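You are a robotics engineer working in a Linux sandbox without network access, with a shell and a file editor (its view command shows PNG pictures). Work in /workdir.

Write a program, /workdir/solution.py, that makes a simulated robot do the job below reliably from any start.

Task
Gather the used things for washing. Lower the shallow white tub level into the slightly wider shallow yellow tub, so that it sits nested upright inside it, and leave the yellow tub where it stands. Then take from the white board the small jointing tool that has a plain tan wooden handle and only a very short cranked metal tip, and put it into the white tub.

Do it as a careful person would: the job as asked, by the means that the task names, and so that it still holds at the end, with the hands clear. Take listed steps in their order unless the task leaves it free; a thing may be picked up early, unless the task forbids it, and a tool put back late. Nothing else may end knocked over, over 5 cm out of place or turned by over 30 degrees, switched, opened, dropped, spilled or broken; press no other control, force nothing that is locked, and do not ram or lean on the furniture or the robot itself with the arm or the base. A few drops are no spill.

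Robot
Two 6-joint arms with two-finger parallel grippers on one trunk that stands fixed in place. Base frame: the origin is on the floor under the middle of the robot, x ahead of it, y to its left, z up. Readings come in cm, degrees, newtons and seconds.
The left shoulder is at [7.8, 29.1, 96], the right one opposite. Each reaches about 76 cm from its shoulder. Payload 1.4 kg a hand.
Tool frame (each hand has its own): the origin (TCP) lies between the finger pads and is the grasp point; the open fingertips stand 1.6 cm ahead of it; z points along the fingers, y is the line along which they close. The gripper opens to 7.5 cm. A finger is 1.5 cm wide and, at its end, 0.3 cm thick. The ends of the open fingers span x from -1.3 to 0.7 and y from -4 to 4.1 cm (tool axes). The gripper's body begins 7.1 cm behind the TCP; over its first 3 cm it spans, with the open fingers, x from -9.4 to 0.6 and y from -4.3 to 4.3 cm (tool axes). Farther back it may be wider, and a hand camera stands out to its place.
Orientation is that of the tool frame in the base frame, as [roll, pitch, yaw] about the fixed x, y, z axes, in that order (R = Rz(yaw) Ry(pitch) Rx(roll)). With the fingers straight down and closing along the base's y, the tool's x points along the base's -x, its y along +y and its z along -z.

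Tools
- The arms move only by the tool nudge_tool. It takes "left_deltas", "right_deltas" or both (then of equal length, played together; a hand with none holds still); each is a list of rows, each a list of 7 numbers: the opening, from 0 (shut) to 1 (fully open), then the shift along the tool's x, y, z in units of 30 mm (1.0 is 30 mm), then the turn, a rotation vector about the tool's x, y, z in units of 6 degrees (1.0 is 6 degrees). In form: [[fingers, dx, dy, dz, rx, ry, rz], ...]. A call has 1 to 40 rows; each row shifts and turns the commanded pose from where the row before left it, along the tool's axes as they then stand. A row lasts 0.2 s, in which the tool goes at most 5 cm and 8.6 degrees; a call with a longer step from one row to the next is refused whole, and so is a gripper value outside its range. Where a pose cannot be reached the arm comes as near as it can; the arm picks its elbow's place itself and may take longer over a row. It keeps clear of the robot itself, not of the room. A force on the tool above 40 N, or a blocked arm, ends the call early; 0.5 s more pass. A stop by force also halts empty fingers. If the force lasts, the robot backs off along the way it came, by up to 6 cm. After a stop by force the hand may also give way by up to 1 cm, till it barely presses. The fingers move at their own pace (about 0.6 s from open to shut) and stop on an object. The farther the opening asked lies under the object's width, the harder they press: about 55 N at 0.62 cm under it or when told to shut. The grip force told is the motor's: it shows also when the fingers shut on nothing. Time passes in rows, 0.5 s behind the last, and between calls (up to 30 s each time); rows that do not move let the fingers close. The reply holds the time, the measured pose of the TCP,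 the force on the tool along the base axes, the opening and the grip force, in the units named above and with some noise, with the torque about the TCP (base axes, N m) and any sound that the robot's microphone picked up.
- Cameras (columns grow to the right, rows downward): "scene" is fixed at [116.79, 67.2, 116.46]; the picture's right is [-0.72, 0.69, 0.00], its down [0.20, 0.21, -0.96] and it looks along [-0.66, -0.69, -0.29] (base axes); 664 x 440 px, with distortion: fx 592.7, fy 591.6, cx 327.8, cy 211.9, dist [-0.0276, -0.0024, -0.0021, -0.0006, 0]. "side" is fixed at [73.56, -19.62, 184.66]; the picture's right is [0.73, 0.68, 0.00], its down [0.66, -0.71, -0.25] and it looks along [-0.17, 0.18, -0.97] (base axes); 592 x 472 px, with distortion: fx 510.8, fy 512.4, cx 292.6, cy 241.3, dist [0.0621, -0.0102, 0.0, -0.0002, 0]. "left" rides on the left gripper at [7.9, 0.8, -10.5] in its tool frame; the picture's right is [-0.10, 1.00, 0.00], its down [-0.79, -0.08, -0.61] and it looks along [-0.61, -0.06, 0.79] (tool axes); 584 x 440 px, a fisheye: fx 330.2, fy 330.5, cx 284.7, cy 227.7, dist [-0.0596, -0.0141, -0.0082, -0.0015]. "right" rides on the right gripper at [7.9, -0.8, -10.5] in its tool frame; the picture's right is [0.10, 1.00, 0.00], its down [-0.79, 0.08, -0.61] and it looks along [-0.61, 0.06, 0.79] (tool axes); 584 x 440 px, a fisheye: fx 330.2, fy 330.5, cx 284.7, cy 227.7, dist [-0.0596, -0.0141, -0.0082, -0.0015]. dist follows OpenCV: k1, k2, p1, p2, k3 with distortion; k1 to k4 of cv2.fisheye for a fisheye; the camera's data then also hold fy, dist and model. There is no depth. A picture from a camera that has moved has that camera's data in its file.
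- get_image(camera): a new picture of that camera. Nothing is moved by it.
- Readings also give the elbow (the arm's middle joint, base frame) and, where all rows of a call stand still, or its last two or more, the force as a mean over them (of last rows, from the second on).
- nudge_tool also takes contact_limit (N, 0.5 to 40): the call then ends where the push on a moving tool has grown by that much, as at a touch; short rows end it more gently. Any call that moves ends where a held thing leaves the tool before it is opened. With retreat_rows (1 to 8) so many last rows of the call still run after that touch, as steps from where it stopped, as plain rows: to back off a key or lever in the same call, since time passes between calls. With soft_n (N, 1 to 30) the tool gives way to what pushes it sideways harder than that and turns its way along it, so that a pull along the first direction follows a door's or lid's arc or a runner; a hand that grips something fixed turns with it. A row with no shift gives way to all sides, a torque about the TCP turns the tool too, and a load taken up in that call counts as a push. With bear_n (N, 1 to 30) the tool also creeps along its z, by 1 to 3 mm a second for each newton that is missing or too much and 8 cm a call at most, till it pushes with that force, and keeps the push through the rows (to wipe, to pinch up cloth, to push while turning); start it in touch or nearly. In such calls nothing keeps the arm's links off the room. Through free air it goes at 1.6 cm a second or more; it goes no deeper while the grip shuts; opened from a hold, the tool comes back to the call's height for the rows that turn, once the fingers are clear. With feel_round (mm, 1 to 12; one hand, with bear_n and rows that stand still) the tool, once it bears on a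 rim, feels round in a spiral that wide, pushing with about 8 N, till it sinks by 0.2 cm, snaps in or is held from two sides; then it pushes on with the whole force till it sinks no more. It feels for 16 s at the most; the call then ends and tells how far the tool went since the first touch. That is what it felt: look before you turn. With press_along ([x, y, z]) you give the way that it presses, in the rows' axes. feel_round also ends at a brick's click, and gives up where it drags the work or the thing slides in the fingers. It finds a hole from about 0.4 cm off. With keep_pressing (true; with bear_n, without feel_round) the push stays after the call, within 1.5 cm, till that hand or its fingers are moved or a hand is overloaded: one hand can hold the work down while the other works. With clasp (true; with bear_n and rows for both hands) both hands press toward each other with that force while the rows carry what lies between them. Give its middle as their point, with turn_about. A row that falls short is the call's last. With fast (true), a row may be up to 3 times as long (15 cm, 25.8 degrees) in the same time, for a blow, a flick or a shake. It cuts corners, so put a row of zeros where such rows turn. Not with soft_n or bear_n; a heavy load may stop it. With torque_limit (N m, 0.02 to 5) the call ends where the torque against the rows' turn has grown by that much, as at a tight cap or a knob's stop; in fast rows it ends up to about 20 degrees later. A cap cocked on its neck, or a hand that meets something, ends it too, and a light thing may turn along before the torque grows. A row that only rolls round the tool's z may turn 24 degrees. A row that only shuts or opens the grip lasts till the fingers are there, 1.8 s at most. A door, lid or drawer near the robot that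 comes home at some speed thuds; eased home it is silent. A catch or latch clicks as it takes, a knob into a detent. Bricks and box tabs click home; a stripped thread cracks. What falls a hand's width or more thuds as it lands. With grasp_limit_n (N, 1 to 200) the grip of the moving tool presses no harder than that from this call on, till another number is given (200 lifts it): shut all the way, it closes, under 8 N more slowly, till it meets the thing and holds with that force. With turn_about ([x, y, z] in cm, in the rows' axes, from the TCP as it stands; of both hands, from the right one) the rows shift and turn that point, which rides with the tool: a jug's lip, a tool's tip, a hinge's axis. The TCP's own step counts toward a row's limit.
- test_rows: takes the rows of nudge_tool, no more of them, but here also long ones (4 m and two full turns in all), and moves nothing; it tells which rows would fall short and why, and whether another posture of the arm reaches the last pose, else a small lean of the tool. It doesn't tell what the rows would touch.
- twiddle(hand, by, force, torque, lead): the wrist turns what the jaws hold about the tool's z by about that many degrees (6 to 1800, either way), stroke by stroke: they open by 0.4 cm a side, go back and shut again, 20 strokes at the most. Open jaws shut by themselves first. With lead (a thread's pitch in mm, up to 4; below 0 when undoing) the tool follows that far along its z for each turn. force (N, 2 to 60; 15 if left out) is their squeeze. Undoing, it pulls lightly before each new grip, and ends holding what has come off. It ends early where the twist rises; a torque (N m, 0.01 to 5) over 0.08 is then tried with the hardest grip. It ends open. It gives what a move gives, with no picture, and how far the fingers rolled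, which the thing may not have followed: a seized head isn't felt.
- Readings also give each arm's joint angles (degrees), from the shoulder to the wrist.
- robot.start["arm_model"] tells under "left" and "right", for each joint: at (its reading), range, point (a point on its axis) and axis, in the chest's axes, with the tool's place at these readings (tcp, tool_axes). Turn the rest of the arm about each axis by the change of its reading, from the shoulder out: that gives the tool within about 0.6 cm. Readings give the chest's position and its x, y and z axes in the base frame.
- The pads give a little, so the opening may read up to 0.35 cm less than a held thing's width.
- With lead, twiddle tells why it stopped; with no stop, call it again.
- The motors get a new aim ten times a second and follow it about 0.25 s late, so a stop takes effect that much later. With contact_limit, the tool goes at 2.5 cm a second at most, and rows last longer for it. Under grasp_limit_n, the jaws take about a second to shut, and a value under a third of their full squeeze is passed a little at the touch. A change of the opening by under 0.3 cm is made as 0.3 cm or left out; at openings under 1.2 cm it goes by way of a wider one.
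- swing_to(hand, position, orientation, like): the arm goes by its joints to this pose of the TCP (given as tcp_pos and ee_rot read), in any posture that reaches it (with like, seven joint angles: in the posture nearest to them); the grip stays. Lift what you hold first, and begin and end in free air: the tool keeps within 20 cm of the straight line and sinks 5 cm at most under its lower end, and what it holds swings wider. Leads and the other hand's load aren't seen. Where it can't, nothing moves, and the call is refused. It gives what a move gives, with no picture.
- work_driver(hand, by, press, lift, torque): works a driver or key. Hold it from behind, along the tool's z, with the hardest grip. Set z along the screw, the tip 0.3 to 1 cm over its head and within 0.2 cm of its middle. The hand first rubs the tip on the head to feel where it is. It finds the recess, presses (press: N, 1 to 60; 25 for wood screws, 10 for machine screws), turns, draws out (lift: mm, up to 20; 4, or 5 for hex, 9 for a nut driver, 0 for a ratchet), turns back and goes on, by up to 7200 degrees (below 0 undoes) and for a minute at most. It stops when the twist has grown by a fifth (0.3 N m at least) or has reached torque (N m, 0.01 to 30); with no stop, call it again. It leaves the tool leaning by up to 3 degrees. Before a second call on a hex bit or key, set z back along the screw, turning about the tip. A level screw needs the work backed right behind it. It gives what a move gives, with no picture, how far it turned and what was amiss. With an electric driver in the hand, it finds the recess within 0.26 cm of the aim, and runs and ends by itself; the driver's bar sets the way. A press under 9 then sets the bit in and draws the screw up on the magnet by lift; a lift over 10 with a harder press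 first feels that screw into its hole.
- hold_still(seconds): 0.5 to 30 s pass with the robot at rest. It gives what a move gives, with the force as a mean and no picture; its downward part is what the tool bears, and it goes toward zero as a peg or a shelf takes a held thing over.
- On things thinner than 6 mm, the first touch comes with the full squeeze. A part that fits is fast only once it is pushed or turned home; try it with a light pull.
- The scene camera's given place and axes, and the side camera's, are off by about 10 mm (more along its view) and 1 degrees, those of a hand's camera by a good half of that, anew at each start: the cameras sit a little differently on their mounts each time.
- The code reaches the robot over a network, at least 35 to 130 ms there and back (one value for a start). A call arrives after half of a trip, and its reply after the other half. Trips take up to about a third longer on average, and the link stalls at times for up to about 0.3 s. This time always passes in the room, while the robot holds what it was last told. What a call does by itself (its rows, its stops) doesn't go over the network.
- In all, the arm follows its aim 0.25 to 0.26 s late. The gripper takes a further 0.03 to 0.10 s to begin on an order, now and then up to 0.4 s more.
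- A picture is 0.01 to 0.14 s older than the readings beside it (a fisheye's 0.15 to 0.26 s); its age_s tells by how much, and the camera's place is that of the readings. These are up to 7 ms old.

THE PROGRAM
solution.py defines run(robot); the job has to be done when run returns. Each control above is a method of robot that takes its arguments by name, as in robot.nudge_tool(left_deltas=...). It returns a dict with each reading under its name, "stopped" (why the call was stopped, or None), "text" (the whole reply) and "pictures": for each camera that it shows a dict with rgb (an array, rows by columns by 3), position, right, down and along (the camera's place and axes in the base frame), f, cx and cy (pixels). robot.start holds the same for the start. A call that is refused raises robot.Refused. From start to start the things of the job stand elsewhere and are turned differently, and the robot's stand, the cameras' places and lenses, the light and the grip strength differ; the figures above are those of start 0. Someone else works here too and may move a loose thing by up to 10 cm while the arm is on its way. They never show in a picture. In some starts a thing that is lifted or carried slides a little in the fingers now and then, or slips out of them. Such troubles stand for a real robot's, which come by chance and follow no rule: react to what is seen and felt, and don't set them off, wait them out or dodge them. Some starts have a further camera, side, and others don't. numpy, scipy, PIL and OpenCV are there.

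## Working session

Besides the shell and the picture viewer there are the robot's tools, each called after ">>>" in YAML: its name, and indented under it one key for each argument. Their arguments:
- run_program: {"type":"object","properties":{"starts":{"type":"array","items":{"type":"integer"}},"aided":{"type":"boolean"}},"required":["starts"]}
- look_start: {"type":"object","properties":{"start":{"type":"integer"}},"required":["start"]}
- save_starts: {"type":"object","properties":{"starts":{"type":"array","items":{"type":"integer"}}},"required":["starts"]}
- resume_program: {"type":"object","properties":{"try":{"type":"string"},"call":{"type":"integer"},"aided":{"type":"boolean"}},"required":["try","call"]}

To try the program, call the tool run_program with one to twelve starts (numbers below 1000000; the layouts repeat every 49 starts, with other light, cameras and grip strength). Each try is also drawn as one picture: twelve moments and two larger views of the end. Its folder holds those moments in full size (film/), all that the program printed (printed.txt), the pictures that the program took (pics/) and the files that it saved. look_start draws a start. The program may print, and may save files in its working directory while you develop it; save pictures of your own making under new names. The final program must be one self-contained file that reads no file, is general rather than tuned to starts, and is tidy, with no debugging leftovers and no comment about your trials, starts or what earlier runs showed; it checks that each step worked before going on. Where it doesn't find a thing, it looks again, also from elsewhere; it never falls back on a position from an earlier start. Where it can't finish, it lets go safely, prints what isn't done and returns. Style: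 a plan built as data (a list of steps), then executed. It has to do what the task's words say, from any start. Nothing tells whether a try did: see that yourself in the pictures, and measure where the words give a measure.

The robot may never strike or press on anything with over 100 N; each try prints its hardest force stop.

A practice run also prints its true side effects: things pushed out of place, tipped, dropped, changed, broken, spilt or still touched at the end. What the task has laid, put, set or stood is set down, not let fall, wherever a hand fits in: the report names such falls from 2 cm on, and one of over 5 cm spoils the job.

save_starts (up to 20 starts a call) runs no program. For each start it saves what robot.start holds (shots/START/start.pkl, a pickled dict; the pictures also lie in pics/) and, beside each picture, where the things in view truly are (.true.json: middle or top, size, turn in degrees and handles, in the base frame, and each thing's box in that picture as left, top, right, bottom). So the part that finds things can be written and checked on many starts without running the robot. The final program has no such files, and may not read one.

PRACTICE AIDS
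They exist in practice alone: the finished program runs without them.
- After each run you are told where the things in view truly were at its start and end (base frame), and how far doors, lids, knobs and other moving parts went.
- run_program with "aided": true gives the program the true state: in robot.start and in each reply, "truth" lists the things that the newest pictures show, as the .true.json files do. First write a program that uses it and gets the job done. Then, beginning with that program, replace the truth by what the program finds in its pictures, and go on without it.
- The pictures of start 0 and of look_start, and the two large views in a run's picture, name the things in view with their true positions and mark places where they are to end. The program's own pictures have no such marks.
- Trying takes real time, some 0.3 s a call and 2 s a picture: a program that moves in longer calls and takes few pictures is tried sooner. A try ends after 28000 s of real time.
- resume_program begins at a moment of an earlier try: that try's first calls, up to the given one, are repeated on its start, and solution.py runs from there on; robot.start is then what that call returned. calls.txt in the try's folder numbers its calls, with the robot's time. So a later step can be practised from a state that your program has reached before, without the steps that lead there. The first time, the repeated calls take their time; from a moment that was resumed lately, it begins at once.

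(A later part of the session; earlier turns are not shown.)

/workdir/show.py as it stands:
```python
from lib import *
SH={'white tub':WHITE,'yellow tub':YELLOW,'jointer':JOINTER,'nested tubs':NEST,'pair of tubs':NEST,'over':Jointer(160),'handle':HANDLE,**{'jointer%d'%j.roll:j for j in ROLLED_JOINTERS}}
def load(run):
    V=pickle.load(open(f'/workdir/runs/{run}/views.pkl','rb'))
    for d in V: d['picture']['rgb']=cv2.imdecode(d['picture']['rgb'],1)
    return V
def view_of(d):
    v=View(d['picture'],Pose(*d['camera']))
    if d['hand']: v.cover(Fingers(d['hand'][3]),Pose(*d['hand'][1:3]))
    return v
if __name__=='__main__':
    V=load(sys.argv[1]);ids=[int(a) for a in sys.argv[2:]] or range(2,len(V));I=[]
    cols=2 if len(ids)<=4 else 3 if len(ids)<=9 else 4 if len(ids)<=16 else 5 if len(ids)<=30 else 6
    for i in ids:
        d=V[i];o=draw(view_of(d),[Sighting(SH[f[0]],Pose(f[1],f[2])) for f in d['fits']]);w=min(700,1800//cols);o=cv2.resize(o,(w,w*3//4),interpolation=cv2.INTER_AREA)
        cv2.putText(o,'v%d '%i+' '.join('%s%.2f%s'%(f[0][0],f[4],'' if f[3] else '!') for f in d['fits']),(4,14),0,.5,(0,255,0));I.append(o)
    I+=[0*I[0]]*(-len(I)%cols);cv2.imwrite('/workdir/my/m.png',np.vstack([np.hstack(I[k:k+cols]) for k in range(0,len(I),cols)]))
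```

```bash
cd /workdir && md5sum solution.py final_candidate.py && ls runs/052_start3005 runs/052_start3005/film && cat runs/052_start3005/printed.txt && cat runs/052_start3005/calls.txt | tail -60
```

```text
ef9c0018742829b0b55e300cbb4f76f2  solution.py
ef9c0018742829b0b55e300cbb4f76f2  final_candidate.py
runs/052_start3005:
calls.txt
film
film.png
pics
printed.txt
solution.py

runs/052_start3005/film:
00_0s.png
01_18s.png
02_58s.png
03_89s.png
04_120s.png
05_160s.png
06_249s.png
07_313s.png
08_397s.png
09_514s.png
10_721s.png
11_821s.png
Setback in 'pick up the jointer': stopped in row 8 (right hand): the held thing left the tool; the commanded pose is now the measured one
Setback in 'lay it into the white tub': stopped in row 6 (right hand): the held thing left the tool; the commanded pose is now the measured one
Setback in 'see that it lies in the tub': the white tub still looks empty
Setback in 'find the jointer': can't find the jointer
Setback in 'find the jointer': can't find the jointer
Setback in 'find the jointer': can't find the jointer
Not done: put the jointer into the white tub
188 593.9 s nudge_tool
189 594.0 s get_image
190 601.6 s nudge_tool
191 601.6 s get_image
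192 611.6 s nudge_tool
193 611.6 s get_image
194 620.5 s nudge_tool
195 620.6 s get_image
196 629.8 s nudge_tool
197 629.9 s get_image
198 638.5 s nudge_tool
199 638.6 s get_image
200 646.8 s nudge_tool
201 646.8 s get_image
202 654.5 s nudge_tool
203 654.6 s get_image
204 663.0 s nudge_tool
205 663.0 s get_image
206 671.1 s nudge_tool
207 671.1 s get_image
208 676.6 s nudge_tool
209 676.6 s get_image
210 682.6 s nudge_tool
211 682.6 s get_image
212 689.9 s nudge_tool
213 689.9 s get_image
214 697.9 s nudge_tool
215 697.9 s get_image
216 705.9 s nudge_tool
217 705.9 s get_image
218 713.7 s nudge_tool
219 713.7 s get_image
220 720.5 s nudge_tool
221 720.6 s get_image
222 727.5 s nudge_tool
223 727.5 s get_image
224 736.4 s nudge_tool
225 739.3 s nudge_tool
226 739.4 s get_image
227 746.2 s nudge_tool
228 746.2 s get_image
229 753.4 s nudge_tool
230 753.4 s get_image
231 761.3 s nudge_tool
232 764.6 s nudge_tool
233 764.7 s get_image
234 769.9 s nudge_tool
235 770.0 s get_image
236 777.0 s nudge_tool
237 777.0 s get_image
238 784.9 s nudge_tool
239 785.0 s get_image
240 791.7 s nudge_tool
241 791.7 s get_image
242 800.3 s nudge_tool
243 800.4 s get_image
244 807.7 s nudge_tool
245 807.7 s get_image
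246 816.8 s nudge_tool
247 820.6 s nudge_tool
```

View /workdir/runs/052_start3005/film.png

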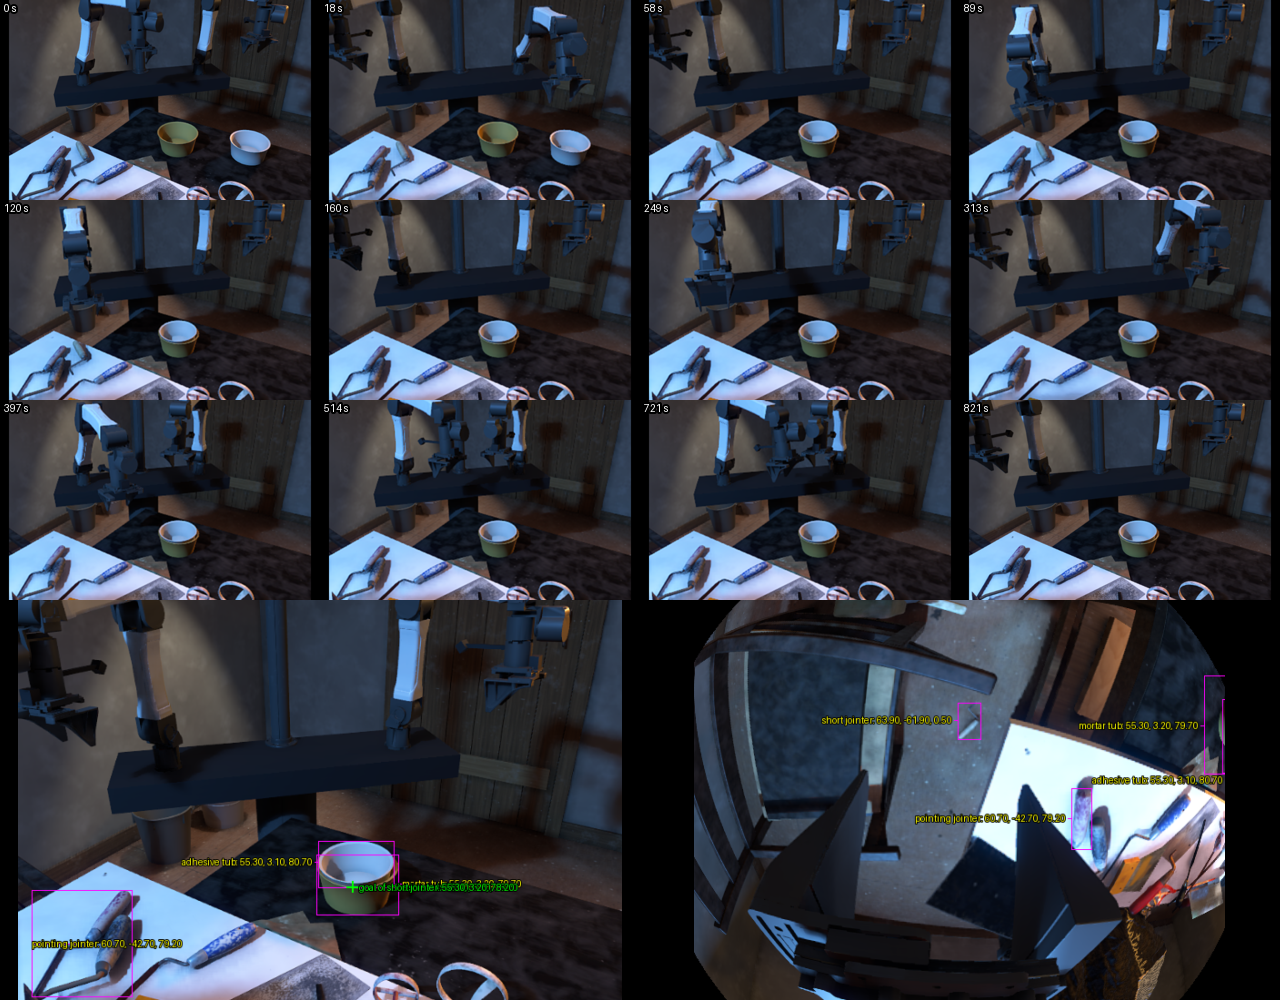

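```bash
cd /workdir && sed -n 40,110p runs/052_start3005/calls.txt | tr '\n' ';'; echo; ls runs/052_start3005/pics | grep png | head -70 | tr '\n' ' '; cat mm.py; cat src/80_job.py
```

```text
40 93.4 s nudge_tool;41 93.5 s get_image;42 95.6 s nudge_tool;43 95.7 s get_image;44 98.6 s nudge_tool;45 98.7 s get_image;46 100.9 s nudge_tool;47 102.5 s nudge_tool;48 104.4 s nudge_tool;49 106.0 s nudge_tool;50 108.3 s nudge_tool;51 110.6 s nudge_tool;52 110.6 s get_image;53 120.3 s nudge_tool;54 120.4 s get_image;55 133.1 s nudge_tool;56 133.1 s get_image;57 136.4 s nudge_tool;58 137.6 s nudge_tool;59 137.6 s get_image;60 139.4 s nudge_tool;61 140.6 s nudge_tool;62 140.6 s get_image;63 143.5 s nudge_tool;64 144.6 s nudge_tool;65 144.7 s get_image;66 147.0 s nudge_tool;67 148.9 s nudge_tool;68 149.0 s get_image;69 151.8 s nudge_tool;70 153.4 s nudge_tool;71 155.7 s nudge_tool;72 159.6 s nudge_tool;73 163.8 s nudge_tool;74 163.8 s get_image;75 169.8 s nudge_tool;76 173.2 s nudge_tool;77 173.2 s get_image;78 180.5 s nudge_tool;79 180.6 s get_image;80 189.0 s nudge_tool;81 189.0 s get_image;82 198.2 s nudge_tool;83 198.2 s get_image;84 207.2 s nudge_tool;85 207.2 s get_image;86 215.7 s nudge_tool;87 215.7 s get_image;88 224.1 s nudge_tool;89 224.1 s get_image;90 232.5 s nudge_tool;91 232.6 s get_image;92 242.4 s nudge_tool;93 242.5 s get_image;94 248.8 s nudge_tool;95 248.9 s get_image;96 255.5 s nudge_tool;97 255.6 s get_image;98 263.3 s nudge_tool;99 263.3 s get_image;100 270.1 s nudge_tool;101 270.1 s get_image;102 277.4 s nudge_tool;103 277.5 s get_image;104 283.3 s nudge_tool;105 283.3 s get_image;106 288.5 s nudge_tool;107 288.6 s get_image;108 296.2 s nudge_tool;109 296.3 s get_image;110 301.8 s nudge_tool;
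000_left.png 000_right.png 000_scene.png 000_side.png 003_side.png 004_scene.png 007_left.png 010_left.png 012_left.png 015_left.png 017_left.png 021_left.png 024_left.png 027_left.png 032_left.png 035_left.png 039_right.png 042_right.png 045_right.png 048_right.png 051_right.png 054_right.png 057_right.png 059_right.png 068_right.png 071_right.png 074_right.png 077_right.png 081_right.png 084_right.png 088_right.png 095_left.png 099_right.png 102_right.png 104_right.png 107_right.png 109_right.png 112_right.png 114_right.png 117_right.png 119_right.png 122_right.png 124_right.png 127_right.png 129_right.png 132_right.png 134_right.png 136_right.png 139_right.png 141_right.png 145_left.png 147_left.png 149_left.png 153_right.png 155_left.png 157_left.png 160_left.png 162_left.png 164_left.png 166_left.png 169_right.png 171_right.png 174_right.png 176_right.png 178_right.png 181_right.png 183_right.png 185_right.png 188_right.png 190_right.png from show import *
# mm.py run:id,id run:id ...
I=[]
for a in sys.argv[1:]:
    run,ids=a.split(':');run=glob.glob('runs/%s_start%s'%tuple(run.split('/')))[0][5:];V=load(run)
    for i in map(int,ids.split(',')):
        d=V[i];o=draw(view_of(d),[Sighting(SH[f[0]],Pose(f[1],f[2])) for f in d['fits']]);I.append((o,'%s v%d '%(run[9:],i%len(V))+' '.join('%s%.2f%s'%(f[0][0],f[4],'' if f[3] else '!') for f in d['fits'])))
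cols=min(len(I),3) if len(I)<=6 else 4 if len(I)<=16 else 5;w=min(520,1640//cols)
J=[]
for o,t in I: o=cv2.resize(o,(w,w*3//4),interpolation=cv2.INTER_AREA);cv2.putText(o,t,(4,w*3//4-6),0,.5,(0,255,0));J.append(o)
J+=[0*J[0]]*(-len(J)%cols);cv2.imwrite('my/m.png',np.vstack([np.hstack(J[k:k+cols]) for k in range(0,len(J),cols)]))
# ---------------------------------------------------------------- the job

CLEAR_Z = BENCH_Z + 11.0        # hands travel above this height
SURVEY = [(0, 41, 96, 12), (0, 53, 100, 38), (-28, 42, 96, 14), (24, 42, 96, 14), (-24, 53, 100, 38), (20, 53, 100, 38),
          (0, 26, 98, 5), (-55, 40, 96, 14), (-40, 26, 98, 5)]       # angle, distance, height, lean
HELD_WIDTH = {WHITE.name: (0.2, 1.1), JOINTER.name: (1.8, 2.9)}
OUT_OF_REACH = 60.0             # no grip that costs more is tried


class Job:
    """The hands, what is known of the things, and the steps of the plan."""

    def __init__(self, robot):
        self.robot = robot
        readings = dict(robot.start)
        self.hands = [Hand(robot, readings, side) for side in ("right", "left")]
        self.fixed_cameras = [name for name in ("side", "scene") if name in readings["pictures"]]
        self.hand = self.hands[0]
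        self.known = {}             # a thing's name: its latest sighting
        self.grasp = None           # the latest grip's plan
        self.held = None            # the carried thing's sighting, in the tool frame
        self.source = None          # the tool's pose where the carried thing was taken
        self.inward = None          # from the yellow tub toward the white one: loads swerve this way, over the bench
        self.bare_yellow = None     # the whiteness of the yellow tub's inside
        self.empty_tub = None       # the look of the nested tub's inside before the jointer goes in
        self.first_sight = None     # the view and the sighting with which the jointer was found on the board

    def pose_of(self, shape):
        return self.known[shape.name].pose

    def distance(self, point):
        return min(hand.linkage.distance(point) for hand in self.hands)

    # -- looking

    def fixed_views(self):
        for name in self.fixed_cameras:
            yield View(self.robot.get_image(camera=name)["pictures"][name])

    def survey_views(self):
        for hand in self.hands:
            self.use(hand)
            hand.opening = FULL_OPENING
            for post in SURVEY:
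                hand.travel(hand.outpost(*post), CLEAR_Z)
                yield hand.look()

    def close_view(self, point):
        """A picture of a point from the hand that can come nearest to it."""
        offers = [(*hand.vantage(point, CLEAR_Z), hand) for hand in self.hands]
        _, pose, hand = min(offers, key=lambda offer: offer[0])
        self.use(hand)
        hand.opening = FULL_OPENING
        hand.travel(pose, CLEAR_Z)
        return hand.look()

    def locate(self, shape, height, views):
        """Go through views until one shows the thing, at about that height, and a close look bears it out."""
        for view in views:
            found = search(view, shape, np.array([50.0, 0.0, height]), 60.0)
            if found and self.distance(found.middle) < 85.0:
                point = found.middle * [1, 1, 0] + Z * height
                view = self.close_view(point)
                found = search(view, shape, point, 12.0)
                if found and found.merit > 0.48:
                    self.known[shape.name] = found
                    return view
        raise Setback(f"can't find the {shape.name}")

    def is_other_tool(self, handle):
        """Whether a handle already lay there, away from the jointer, when that was first found."""
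        view, jointer = self.first_sight
        if norm(handle(HANDLE.middle) - jointer.middle) < 4.5:
            return False
        before = fit(view, HANDLE, handle, 0.6, 2.5)
        return before.score > 0.42 and before.seen > 0.4

    def recover_jointer(self):
        """Look round the place where the jointer was lost. True once two looks agree on where it lies."""
        lost, heading = self.known[JOINTER.name].middle * [1, 1, 0] + Z * JOINTER_Z, self.pose_of(JOINTER).R[:, 0]
        places, sightings = [lost, *(lost + 11.0 * toward(np.arange(180, -180, -60.0)))], []
        while places and len(sightings) < 8:
            place = places.pop(0)
            found = search_fallen(self.close_view(place), place, heading, self.is_other_tool)
            if found and norm(found.middle - lost) < 19.0:
                sightings.append(found)
                alike = sorted((s for s in sightings if norm(s.middle - found.middle) < 3.0), key=lambda s: -s.merit)
                if len(alike) == 1:
                    places.insert(0, found.middle * [1, 1, 0] + [-2.0, 3.0, JOINTER_Z])
                elif alike[0].merit + alike[1].merit > 0.92:
                    self.known[JOINTER.name] = alike[0]
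                    return True
        return False

    def observe(self, shape, view=None):
        """Measure a thing anew with the working hand's camera; returns how far that moves it."""
        view, last = view or self.hand.look(), self.known[shape.name]
        found = follow(view, last)
        if not found or found.merit < 0.58:
            rival = search(view, last.shape, last.middle, 15.0)
            if rival and (not found or rival.merit > found.merit + 0.01 * norm(rival.middle - last.middle)):
                found = rival
        if not found:
            raise Setback(f"the {shape.name} isn't in sight where it was")
        self.known[shape.name] = found
        return norm(found.middle - last.middle)

    def look_into_nest(self):
        """Measure the pair of tubs, always from the same place; returns the look of the inside."""
        place = self.pose_of(YELLOW).raised(SEATED).p
        view = self.close_view(place)
        found = search(view, NEST, place, 9.0)
        if not found or (whiteness(view, found.pose) or 0.0) < self.bare_yellow + 0.2:
            raise Setback("the white tub isn't seen in the yellow one")
        self.known[NEST.name] = found
        return inside_of(view, found.pose)

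    def inspect_load(self):
        """Measure how the carried thing sits in the hand; returns the view, with that thing covered."""
        self.check_grip()
        view, tool = self.hand.look(), self.hand.pose
        found = follow_held(view, self.held, tool)
        if not found:
            raise Setback(f"the {self.held.shape.name} isn't seen in the hand")
        self.held = Sighting(found.shape, tool.inverse() @ found.pose)
        view.cover(found.shape, found.pose)
        return view

    # -- handling

    def park(self, hand):
        rest = hand.outpost(40, 25, 102, 5)
        if norm(hand.pose.p - rest.p) > 4.0:
            hand.travel(rest, CLEAR_Z)

    def use(self, hand):
        """Make this the working hand, with the other out of its way."""
        if hand is not self.hand:
            self.park(self.hand)
        self.hand = hand

    def grip_on(self, shape):
        """The tool's pose for the planned grip: on the thing as last seen, and leaning as planned."""
        pose = self.pose_of(shape)
        return Pose(pose(self.grasp.grip.p), pose.levelled().R @ self.grasp.grip.R)

    def stand_off(self, shape, planner, other):
        """Plan a grip on a thing with regard to another, and look from near by. True if it is where it was."""
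        found = self.known[shape.name]
        level = Sighting(found.shape, Pose(found.middle, found.pose.levelled().R) @ Pose(-found.shape.middle))
        plans = [(planner(hand.linkage, level, self.pose_of(other).levelled()), hand) for hand in self.hands]
        self.grasp, hand = min(plans, key=lambda pair: pair[0].cost)
        if self.grasp.cost > OUT_OF_REACH:
            raise Setback(f"the {shape.name} is out of reach")
        self.use(hand)
        hand.opening = FULL_OPENING
        hand.travel(standoff(self.grip_on(shape)), CLEAR_Z)
        return self.observe(shape) < 1.5

    def close_in(self, shape):
        """Bring the open fingers round a thing, measuring it anew at each stop. False if it has been moved."""
        hand = self.hand
        hand.opening = self.grasp.opening
        for station, tolerance, pace in ((hover, 0.5, 1.2), (lambda pose: pose, 0.35, 0.8)):
            for _ in range(3):
                goal = hand.linkage.eased(station(self.grip_on(shape)), 0.8, spare=1.0)
                self.check(hand.settle(goal, pace=pace))
                propped = np.clip(hand.pose.p[2] - goal.p[2], 0.0, 0.8)     # by a finger that rests on the board
                if self.observe(shape) > 2.0:
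                    hand.move(hover(hand.pose), pace=1.5)
                    return False
                miss = hand.pose.inverse()(station(self.grip_on(shape)).raised(propped).p)
                if abs(miss * [0.6, 1.0, 1.0]).max() < tolerance:
                    break
        return True

    def bed_in(self):
        """A finger that rests on the board keeps the hand high; nearly shut, the fingers sink round the handle."""
        hand = self.hand
        high = min(hand.pose.p[2] - self.grip_on(JOINTER).p[2], 0.8)
        if high > 0.2:
            hand.opening = 2 * Jointer.RADIUS + 0.2
            hand.move(hand.pose.raised(-high), pace=0.3)

    def take(self, shape, planner, other):
        if not any(self.stand_off(shape, planner, other) and self.close_in(shape) for _ in range(6)):
            raise Setback(f"the {shape.name} is seen elsewhere each time")
        hand, found = self.hand, self.known[shape.name]
        in_hand = self.grasp.squared.inverse()
        if shape is JOINTER:
            self.bed_in()
            in_hand = hand.pose.inverse() @ found.pose @ self.grasp.grip @ in_hand
        self.source, self.held = hand.pose, Sighting(found.shape, in_hand)
        hand.set_opening(0.0)
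        self.check_grip()

    @staticmethod
    def check(stopped):
        if stopped:
            raise Setback(stopped)

    def check_grip(self):
        least, most = HELD_WIDTH[self.held.shape.name]
        if not least < self.hand.width < most:
            raise Setback(f"the fingers don't hold the {self.held.shape.name}")

    def carry(self, *goals, pace=2.0):
        self.check(self.hand.move(*goals, pace=pace))
        self.check_grip()

    def line_up(self, target, tool_goal):
        """Bring the load over its target, measuring both anew after each move."""
        for attempt in range(6):
            self.check(self.hand.settle(tool_goal(), pace=1.2))
            self.observe(target, self.inspect_load())
            if norm(tool_goal().p - self.hand.pose.p) < 0.3 + 0.08 * attempt:
                return
        raise Setback(f"can't line up with the {target.name}")

    def release(self, play):
        self.known[self.held.shape.name], self.held = Sighting(self.held.shape, self.hand.pose @ self.held.pose), None
        self.hand.withdraw(play)

    def carry_back(self):
        """Lift the load over the tubs and bring it to where it was taken. False if it doesn't get there."""
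        hand, here, back = self.hand, self.hand.pose, self.source
        if norm((here.p - back.p)[:2]) > 3.0:
            top = max(here.p[2], CLEAR_Z + 7.5)
            hand.move(here.raised(top - here.p[2]), pace=2.0)
            if hand.pose.p[2] > top - 2.0:
                hand.move(hand.linkage.leaned(back.raised(top - back.p[2])), back.raised(2.0), pace=2.0)
        return norm((hand.pose.p - back.p)[:2]) <= 3.0

    def let_go(self):
        """After a setback: put back what the hand still holds, and lift the hand clear."""
        hand = self.hand
        if self.held and any(hand.width > 0.15 and self.carry_back() for _ in range(3)):
            hand.settle(self.source.raised(0.2))
        if self.held:
            self.release(1.5)
        if hand.lowest() < CLEAR_Z:
            hand.move(hover(hand.pose), pace=1.5)

    # -- steps

    def clear_hands(self):
        for hand in self.hands:
            self.park(hand)

    def find_tubs(self):
        overviews = list(self.fixed_views())
        view = self.locate(YELLOW, BENCH_Z + YELLOW.height, chain(overviews, self.survey_views()))
        self.bare_yellow = whiteness(view, self.pose_of(YELLOW)) or 0.6
        self.locate(WHITE, BENCH_Z + WHITE.height, chain(overviews, self.survey_views()))
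        if self.inward is None:
            self.inward = toward(bearing(self.pose_of(WHITE).p - self.pose_of(YELLOW).p))

    def fetch_tub(self):
        if self.distance(self.pose_of(WHITE).p) > EASY_REACH:
            self.take(WHITE, plan_fetch, YELLOW)
            hand, tool = self.hand, self.hand.pose
            shift = plan_drawing(hand.linkage, tool, tool @ self.held.pose, self.pose_of(YELLOW))
            self.source = tool.shifted(shift)
            self.carry(tool.shifted(shift / 3).raised(0.8), self.source.raised(0.8), pace=1.2)
            self.check(hand.settle(self.source))
            self.release(2.0)
            self.known[WHITE.name] = Sighting(WHITE, Pose(self.pose_of(WHITE).p))

    def pick_tub(self):
        self.take(WHITE, plan_tub, YELLOW)
        self.carry(self.hand.linkage.eased(self.hand.pose.raised(3.0), 2.0))
        self.inspect_load()
        if self.pinch_depth() < RIM_DEPTH / 2:
            raise Setback("the white tub has slid down in the fingers")

    def pinch_depth(self):
        return -Fingers(self.hand.width).lowest(self.held.pose.inverse())

    def tool_over_yellow(self, height=TUB_HOVER, turn=0.0):
        """The tool's pose that holds the white tub on the yellow one's axis, turned further if that eases the arm."""
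        white, yellow = self.hand.pose @ self.held.pose, self.pose_of(YELLOW)
        further = np.arange(-40, 41, 4.0)
        R = aligning(white.R[:, 2], yellow.R[:, 2]) @ about(white.R[:, 2], turn + further) @ white.R
        tools = Pose(yellow(Z * height), R) @ self.held.pose.inverse()
        return tools[np.argmin(self.hand.linkage.strain(tools) + abs(further) / 40)]

    def nest_tub(self):
        hand = self.hand
        upright = about(Z, self.grasp.swing) @ self.pose_of(WHITE).R      # as this hand's camera has it
        self.known[YELLOW.name] = Sighting(YELLOW, Pose(self.pose_of(YELLOW).p, upright))
        above = self.tool_over_yellow(TUB_HOVER + 1.4, self.grasp.swing)
        self.carry(hand.linkage.eased(hand.pose.raised(above.p[2] + 0.5 - hand.pose.p[2])), above)
        self.observe(YELLOW, self.inspect_load())
        self.line_up(YELLOW, self.tool_over_yellow)
        # The outer fingertip stops at the yellow rim, since it can wedge between the two walls.
        height = np.clip(self.pinch_depth() - 0.25, SEATED, SEATED + 1.45)
        self.check(hand.settle(self.tool_over_yellow(height), 0.4, pace=0.6))
        seat = hand.pose
        self.release(1.0)
        self.free_fingers(seat)

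    def free_fingers(self, seat):
        """If the tubs have risen with the open hand: set them down, lift the white one a little and let go anew."""
        hand, nest = self.hand, self.pose_of(YELLOW).raised(SEATED)
        for lift in (0.9, 1.2, 1.5):
            risen = follow(hand.look(), Sighting(NEST, (hand.pose @ seat.inverse() @ nest).raised(-0.7)))
            if not risen or risen.merit < 0.45 or risen.middle[2] < nest.p[2] + 1.2:
                return
            hand.settle(seat.raised(0.4), 0.4)
            hand.set_opening(0.0)
            hand.move(seat.raised(lift), pace=0.6)
            hand.withdraw(1.0)

    def check_nest(self):
        self.empty_tub = self.look_into_nest()

    def find_jointer(self):
        if not (self.first_sight and self.recover_jointer()):
            self.first_sight = self.locate(JOINTER, JOINTER_Z, self.survey_views()), self.known[JOINTER.name]

    def pick_jointer(self):
        self.take(JOINTER, plan_jointer, NEST)
        hand = self.hand
        nearer = hand.linkage.eased(hand.pose.raised(2.0), 2.0, spare=4.0)
        self.carry(nearer, hand.linkage.leaned(nearer.raised(2.0)), pace=1.2)
        self.inspect_load()
        if self.held.shape is HANDLE:
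            handle = hand.pose @ self.held.pose
            found = with_crank(hand.look(), handle, handle.R[:, 0])
            self.held = Sighting(found.shape, hand.pose.inverse() @ found.pose)

    def lay_jointer(self):
        def planned():
            return plan_laying(hand.linkage, self.held.shape, self.held.pose.inverse(), self.pose_of(NEST))

        def tool_at(height):
            """On a slant that takes the butt well past the rim and then up to the wall."""
            slant = Z + 0.1 * laid.levelled().R[:, 0]
            return self.pose_of(NEST) @ laid.shifted(height * slant) @ self.held.pose.inverse()

        hand = self.hand
        laid = planned()
        above = tool_at(9.0)
        short = np.interp(above.R[2, 2], [-0.77, -0.35], [1.0, 7.0])    # a flat hand sees the tub only from before it
        above = above.shifted(-short * toward(bearing(above.R[:, 2])))
        above = above.raised(excess(self.pose_of(NEST).p[2] + 9.0, above.p[2]))
        lifted = hand.pose.raised(4.0)
        inside = lifted.blend(above, 0.4)
        inside = inside.shifted(self.inward * np.clip(61.0 - hand.linkage.distance(inside.p), 2.0, 7.0))
        self.carry(*map(hand.linkage.leaned, (lifted, inside, above)))
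        self.observe(NEST, self.inspect_load())
        if hand.linkage.strain(tool_at(6.8)) > 1.0:
            laid = planned()
        self.line_up(NEST, lambda: tool_at(6.8))
        self.check(hand.settle(tool_at(0.1)))
        self.release(1.4)

    def check_jointer(self):
        if changed_share(self.empty_tub, self.look_into_nest()) < 0.25:
            raise Setback("the white tub still looks empty")


@dataclass
class Step:
    aim: str            # the part of the task that the step serves
    name: str
    action: object
    fallback: str       # the step to go on with after a setback
    tries: int = 6      # so many setbacks in this step end the job


NESTING = "nest the white tub in the yellow one"
GATHERING = "put the jointer into the white tub"
PLAN = [
    Step(NESTING, "clear the view", Job.clear_hands, fallback="clear the view"),
    Step(NESTING, "find the tubs", Job.find_tubs, fallback="clear the view", tries=3),
    Step(NESTING, "draw the white tub within easy reach", Job.fetch_tub, fallback="clear the view"),
    Step(NESTING, "pick up the white tub", Job.pick_tub, fallback="clear the view"),
    Step(NESTING, "lower it into the yellow tub", Job.nest_tub, fallback="see that it is nested"),
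    Step(NESTING, "see that it is nested", Job.check_nest, fallback="clear the view"),
    Step(GATHERING, "find the jointer", Job.find_jointer, fallback="find the jointer", tries=3),
    Step(GATHERING, "pick up the jointer", Job.pick_jointer, fallback="find the jointer"),
    Step(GATHERING, "lay it into the white tub", Job.lay_jointer, fallback="see that it lies in the tub"),
    Step(GATHERING, "see that it lies in the tub", Job.check_jointer, fallback="find the jointer"),
]


def attempt(job, name, action):
    """Do one step; False if it did not work out."""
    try:
        action(job)
    except (Setback, job.robot.Refused, ValueError) as why:
        print(f"Setback in '{name}': {why}")
        return False
    return True


def run(robot):
    job, names = Job(robot), [step.name for step in PLAN]
    at, tries_left = 0, {step.name: step.tries for step in PLAN}
    while at < len(PLAN) and tries_left[names[at]]:
        step = PLAN[at]
        if attempt(job, step.name, step.action):
            at += 1
        else:
            attempt(job, "let go", Job.let_go)
            tries_left[step.name] -= 1
            at = names.index(step.fallback)
    attempt(job, "take the hands clear", Job.clear_hands)
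    undone = dict.fromkeys(step.aim for step in PLAN[at:])
    if undone:
        print("Not done: " + "; ".join(undone))
    else:
        print("Done: the tubs are nested and the jointer lies in the white one.")
```

```bash
cd /workdir && python - <<'E'
import cv2, numpy as np, glob
d='runs/052_start3005/pics/'
names=['039_right','042_right','045_right','048_right','051_right','054_right','057_right','059_right','068_right','071_right','074_right','077_right']
I=[]
for n in names:
    o=cv2.imread(d+n+'.png'); o=cv2.resize(o,(408,306),interpolation=cv2.INTER_AREA); cv2.putText(o,n,(4,300),0,.5,(0,255,0)); I.append(o)
cv2.imwrite('my/m.png',np.vstack([np.hstack(I[k:k+4]) for k in range(0,12,4)]))
E
cat runs/052_start3005/pics/071_right.json; cat runs/052_start3005/pics/068_right.json; cat runs/052_start3005/pics/074_right.json
```

```text
{"position": [39.13, -29.1, 100.66], "right": [-0.135, 0.9908, -0.0088], "down": [0.696, 0.1011, 0.7109], "along": [0.7052, 0.0898, -0.7032], "f": 330.2, "cx": 284.7, "cy": 227.7, "fy": 330.5, "dist": [-0.0596, -0.0141, -0.0082, -0.0015], "model": "fisheye", "age_s": 0.246}{"position": [41.33, -30.82, 100.21], "right": [-0.0941, 0.9955, -0.0119], "down": [0.697, 0.0744, 0.7132], "along": [0.7109, 0.0589, -0.7008], "f": 330.2, "cx": 284.7, "cy": 227.7, "fy": 330.5, "dist": [-0.0596, -0.0141, -0.0082, -0.0015], "model": "fisheye", "age_s": 0.251}{"position": [37.91, -36.52, 98.37], "right": [-0.3718, 0.9279, -0.0249], "down": [0.523, 0.2315, 0.8203], "along": [0.767, 0.292, -0.5714], "f": 330.2, "cx": 284.7, "cy": 227.7, "fy": 330.5, "dist": [-0.0596, -0.0141, -0.0082, -0.0015], "model": "fisheye", "age_s": 0.242}
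```

View /workdir/my/m.png

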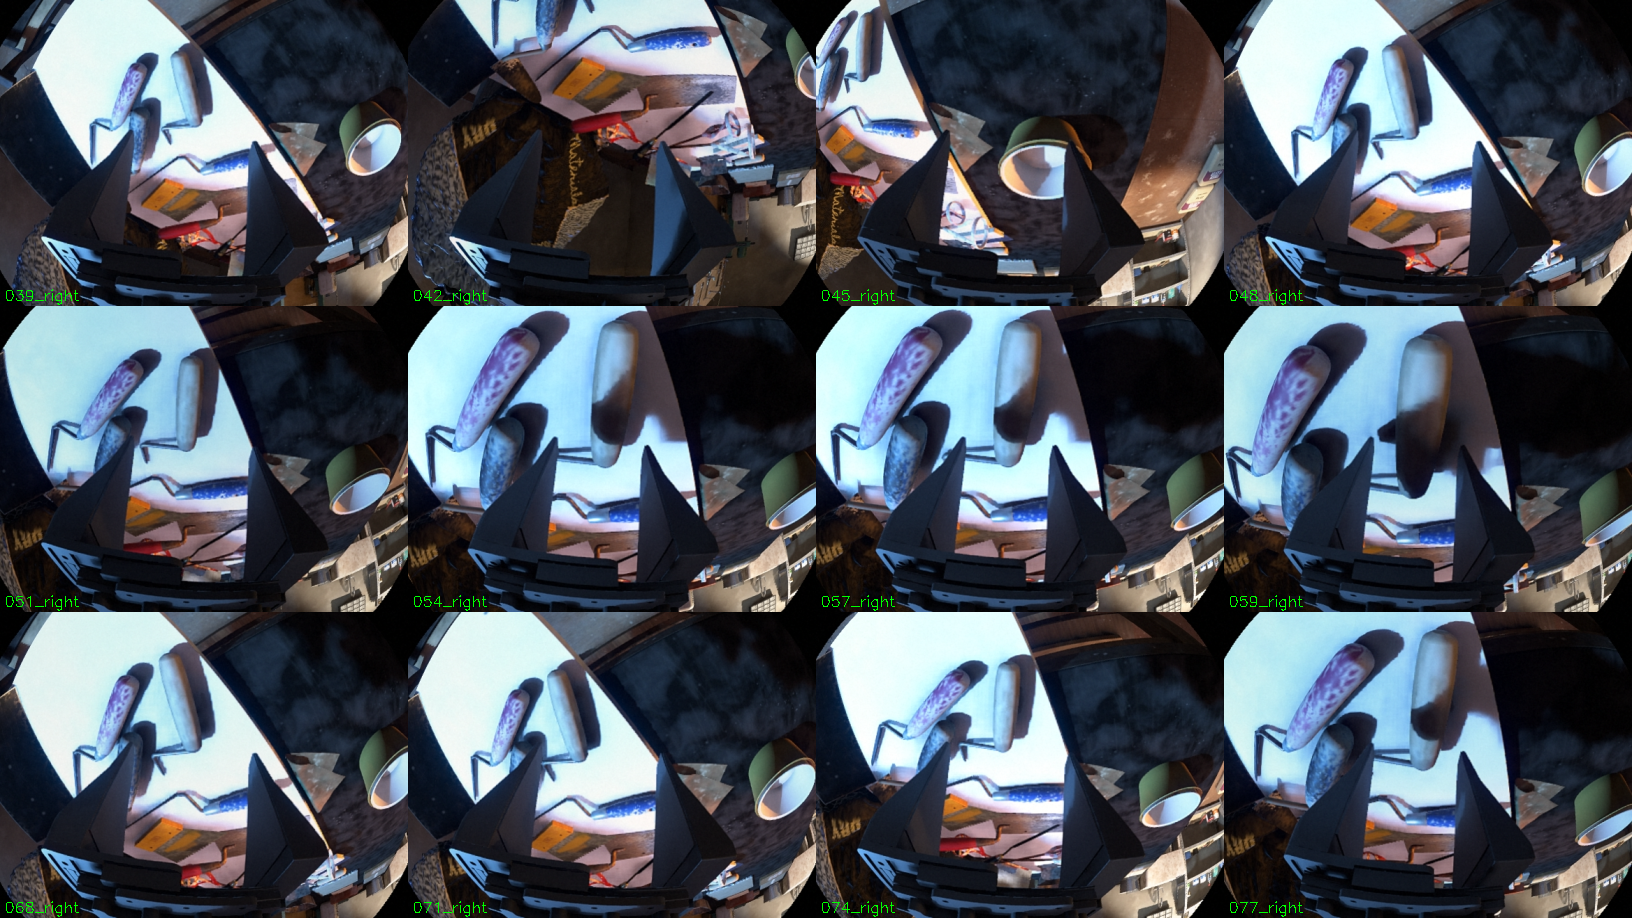

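```bash
cd /workdir && python - <<'E'
import cv2, numpy as np, glob, json
d='runs/052_start3005/pics/'
names=['081_right','084_right','088_right','095_left','099_right','102_right']
I=[]
for n in names:
    o=cv2.imread(d+n+'.png'); o=cv2.resize(o,(520,390),interpolation=cv2.INTER_AREA); cv2.putText(o,n,(4,380),0,.5,(0,255,0)); I.append(o)
    j=json.load(open(d+n+'.json')); print(n,j['position'],j['along'])
cv2.imwrite('my/m.png',np.vstack([np.hstack(I[k:k+3]) for k in range(0,6,3)]))
E
cat src/70*.py | head -150
```

```text
081_right [43.34, -35.14, 91.07] [0.7656, 0.305, -0.5663]
084_right [43.36, -35.11, 87.86] [0.7667, 0.3078, -0.5633]
088_right [43.18, -35.08, 91.65] [0.7559, 0.3076, -0.578]
095_left [39.36, 12.14, 103.55] [0.7301, -0.4745, -0.4917]
099_right [41.31, -26.91, 100.95] [0.7168, 0.1267, -0.6857]
102_right [30.41, -27.28, 100.81] [0.6945, 0.1496, -0.7039]
# ---------------------------------------------------------------- moving a hand

FULL_OPENING = 7.5
LEAST_SPARE = 0.6       # an arm that is stretched more than this sags
TOO_FAR = "the arm can't reach that far"


class Setback(Exception):
    """A step did not work out; the text says why."""


class Hand:
    """One arm with its gripper and its camera."""

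    def __init__(self, robot, readings, side):
        self.robot, self.readings, self.side = robot, readings, side
        self.linkage = Linkage(readings["arm_model"][side], np.array(readings["chest position"]))
        self.opening = FULL_OPENING
        self.lead = np.zeros(6)         # by how much each joint's command is ahead of it
        self.mount, self.mount_score = None, -1.0       # the camera's pose in the tool frame, and how sure that is
        self.measure_mount(readings["pictures"][side])

    @property
    def pose(self):
        turn = Rotation.from_euler("xyz", self.readings[self.side + "_ee_rot"], degrees=True)
        return Pose(self.readings[self.side + "_tcp_pos"], turn.as_matrix())

    @property
    def width(self):
        return self.readings[self.side + "_width"]

    def play(self, steps):
        """Play rows of shifts and turns, and come to rest. Returns why they were stopped, if they were."""
        rows = [[self.opening / FULL_OPENING, *map(float, step)] for step in [*steps, np.zeros(6), np.zeros(6)]]
        for first in range(0, len(rows), 40):
            reply = self.robot.nudge_tool(**{self.side + "_deltas": rows[first:first + 40]})
            self.readings.update(reply)
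            if reply["stopped"] or "out of reach" in reply["text"]:
                return reply["stopped"] or TOO_FAR
        return None

    def move(self, *goals, pace=2.5):
        """Go by straight lines through the goals, by at most pace cm a row. Returns why it fell short, if it did."""
        arm, wanted = self.linkage, goals[-1]
        goals = [arm.eased(goal, spare=LEAST_SPARE) for goal in goals]
        *_, before, goal = self.pose, *goals
        last_turns = arm.joints(goal) - arm.joints(goal.blend(before, min(1.0, 3.0 / (0.01 + goal.gap(before)[0]))))
        lead = arm.stiction(goal) * np.clip(last_turns / 0.15, -1, 1)
        steps, at = [], arm.turned(self.pose, self.lead)
        for aim in (*goals[:-1], arm.turned(goal, lead)):
            (distance, angle), bend = at.gap(aim), abs(arm.joints(aim) - arm.joints(at))[2]
            path = at.blend(aim, np.linspace(0, 1, int(max(distance, angle / 2, bend / 2.5) / pace) + 2))
            hops = path[:-1].inverse() @ path[1:]
            steps.extend(np.c_[hops.p / 3, rotvec_of(hops.R) / 6])
            at = aim
        stopped = self.play(steps)
        lead = 0.0 if stopped else lead + arm.joints(goal) - arm.joints(self.pose)
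        self.lead = np.clip(lead, -arm.stiction(goal), arm.stiction(goal))
        if stopped and stopped != TOO_FAR:
            return stopped
        return TOO_FAR if norm(wanted.p - (self.pose if stopped else goal).p) > 1.2 else None

    def settle(self, goal, tolerance=0.25, pace=0.8):
        """Move, and make up for what the soft joints leave short."""
        for _ in range(3):
            stopped = self.move(goal, pace=pace)
            distance, angle = self.pose.gap(goal)
            if stopped or (distance < tolerance and angle < 5 * tolerance):
                break
        return stopped

    def set_opening(self, opening):
        self.opening = opening
        self.play([np.zeros(6)] * 2)

    def withdraw(self, play):
        """Open by a little, and draw the fingers off along their length."""
        self.set_opening(min(self.width + play, FULL_OPENING))
        clear = self.pose.shifted(-2.5 * self.pose.R[:, 2]).raised(0.5)
        self.move(clear, clear.raised(3.0), pace=1.0)

    def measure_mount(self, picture):
        """Tell from the fingers' outline in a picture how the camera sits on the hand."""
        view, fingers = View(picture), Fingers(self.width)
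        guesses = (self.pose @ Pose(shift) for shift in [(0, 0, 0), *product((-0.9, 0.9), repeat=3)])
        found = max((fit(view, fingers, guess, 0.6, 0.4) for guess in guesses), key=lambda found: found.score)
        if found.score > self.mount_score:
            self.mount, self.mount_score = found.pose.inverse() @ view.camera, found.score

    def look(self):
        picture = self.robot.get_image(camera=self.side)["pictures"][self.side]
        if self.mount_score < 0.48 and self.width > FULL_OPENING - 0.3:
            self.measure_mount(picture)
        view = View(picture, self.pose @ self.mount)
        view.cover(Fingers(self.width), self.pose)
        return view

    def outpost(self, angle, distance, height, lean):
        """A pose that faces away from the arm's base, at an angle that counts toward the arm's own side."""
        heading = angle if self.side == "left" else -angle
        return Pose(self.linkage.base + toward(heading) * distance + Z * height,
                    about(Z, heading) @ about(Y, -lean) @ FINGERS_DOWN)

    def vantage(self, point, floor):
        """Cost and pose from which the camera looks down on a point from close by."""
        lens, fingers = self.mount.p, Fingers(FULL_OPENING)

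        def pose_at(lean, distance, turn):
            R = about(Z, bearing(point - self.linkage.base) + turn) @ about(Y, -lean) @ FINGERS_DOWN
            return Pose(point - R @ lens - distance[..., None] * (R @ unit([-0.39, 0.0, 0.92])), R)

        def cost(lean, distance, turn):
            pose = pose_at(lean, distance, turn)
            low = excess(floor, fingers.lowest(pose))
            awkward = ((lean - 8) / 25) ** 2 + ((distance - 25) / 12) ** 2 + (turn / 40) ** 2
            return self.linkage.strain(pose) + low ** 2 + awkward

        best, least = cheapest(cost, (0, 45), (22, 50), (-60, 60))
        return least, pose_at(*best[:, None])[0]

    def lowest(self):
        return Fingers(self.width).lowest(self.pose)

    def travel(self, goal, floor):
        """Go to a pose by a way on which no part of the hand is lower than the floor, but at its ends."""
        def lifted(pose):
            return self.linkage.eased(pose.raised(excess(floor, Fingers(self.width).lowest(pose))), 3.0)

        if norm(goal.p - self.pose.p) < 1.0:
            return self.move(goal)
        return self.move(lifted(self.pose), lifted(self.pose.blend(goal, 0.5)), lifted(goal), goal, pace=3.5)
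```

View /workdir/my/m.png

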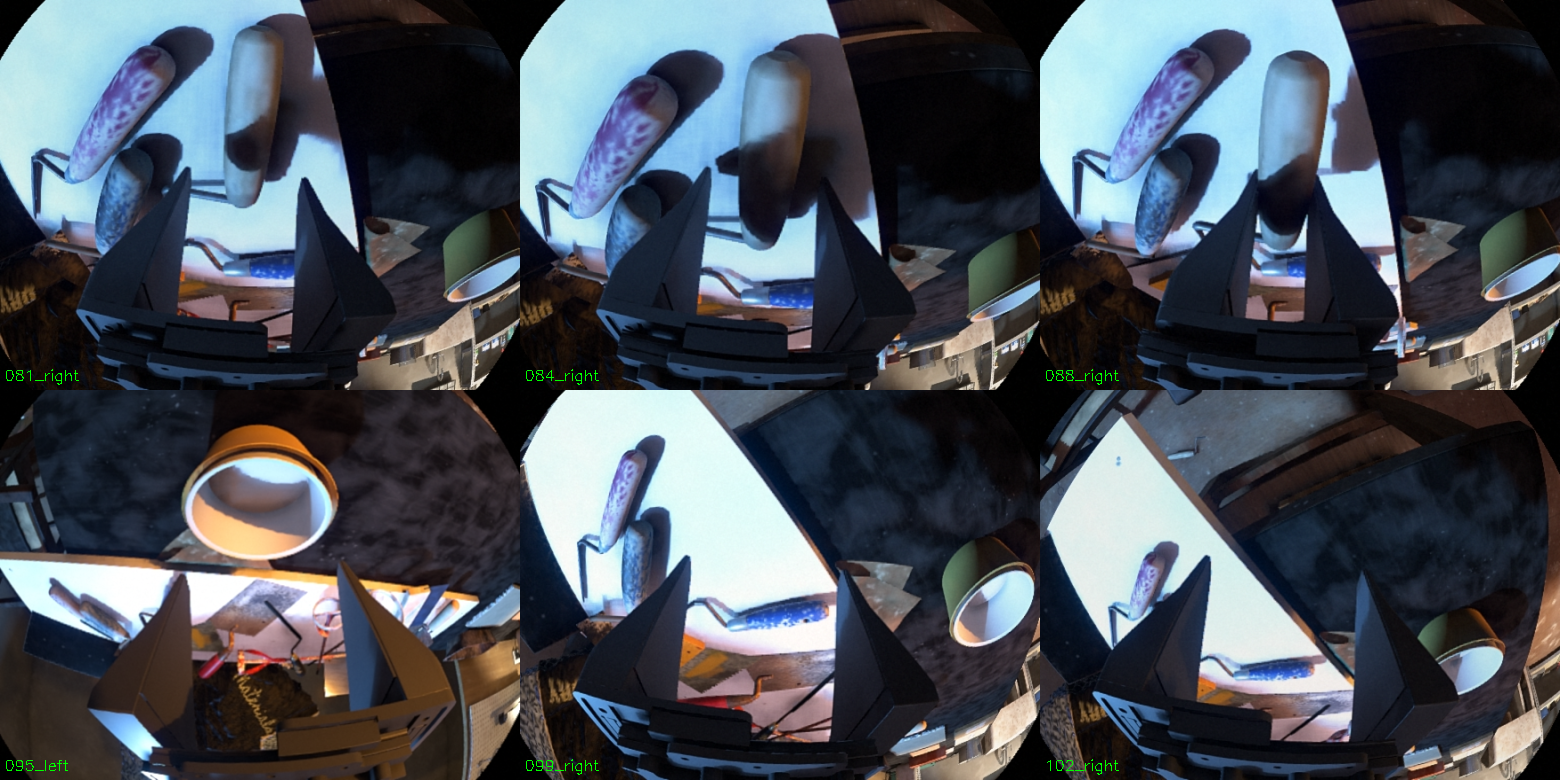

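```bash
cd /workdir && for d in runs/04[0-9]_* runs/05*; do n=$(grep -c "left the tool" $d/printed.txt); if [ "$n" != 0 ]; then echo "$d: $(grep -a "Setback" $d/printed.txt | grep -a "left the tool" | sed -e "s/.*Setback in '\([a-z]* [a-z]* [a-z]* [a-z]*\).*row \([0-9]*\).*/\1 r\2/" | tr '\n' ';') -> $(grep -a -E '^(Done|Not done)' $d/printed.txt | cut -c1-9)"; fi; done; python - <<'E'
import cv2, numpy as np, glob
I=[]
for d in sorted(glob.glob('runs/052_start*')):
    o=cv2.imread(d+'/film.png'); h=o.shape[0]
    o=o[600:,:640]; o=cv2.resize(o,(480,300),interpolation=cv2.INTER_AREA); cv2.putText(o,d[-4:],(14,20),0,.6,(0,255,0),2); I.append(o)
cv2.imwrite('my/m.png',np.vstack([np.hstack(I[k:k+3]) for k in range(0,12,3)]))
E
```

```text
runs/040_start1015: lay it into the r4; -> Done: the
runs/040_start1018: lay it into the r6;lay it into the r5; -> Done: the
runs/041_start1027: lay it into the r4; -> Done: the
runs/042_start1039: pick up the jointer r7;pick up the jointer r8; -> Done: the
runs/043_start1047: lay it into the r11; -> Done: the
runs/043_start1124: pick up the jointer r8; -> Done: the
runs/044_start2011: pick up the jointer r8; -> Done: the
runs/044_start2015: lay it into the r4; -> Done: the
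runs/045_start2039: lay it into the r4; -> Done: the
runs/050_start547: pick up the jointer r6; -> Done: the
runs/051_start2326: pick up the jointer r10; -> Done: the
runs/052_start3005: pick up the jointer r8;lay it into the r6; -> Not done:
runs/052_start3025: lay it into the r4;pick up the jointer r8; -> Done: the
runs/052_start3037: lay it into the r5; -> Done: the
```

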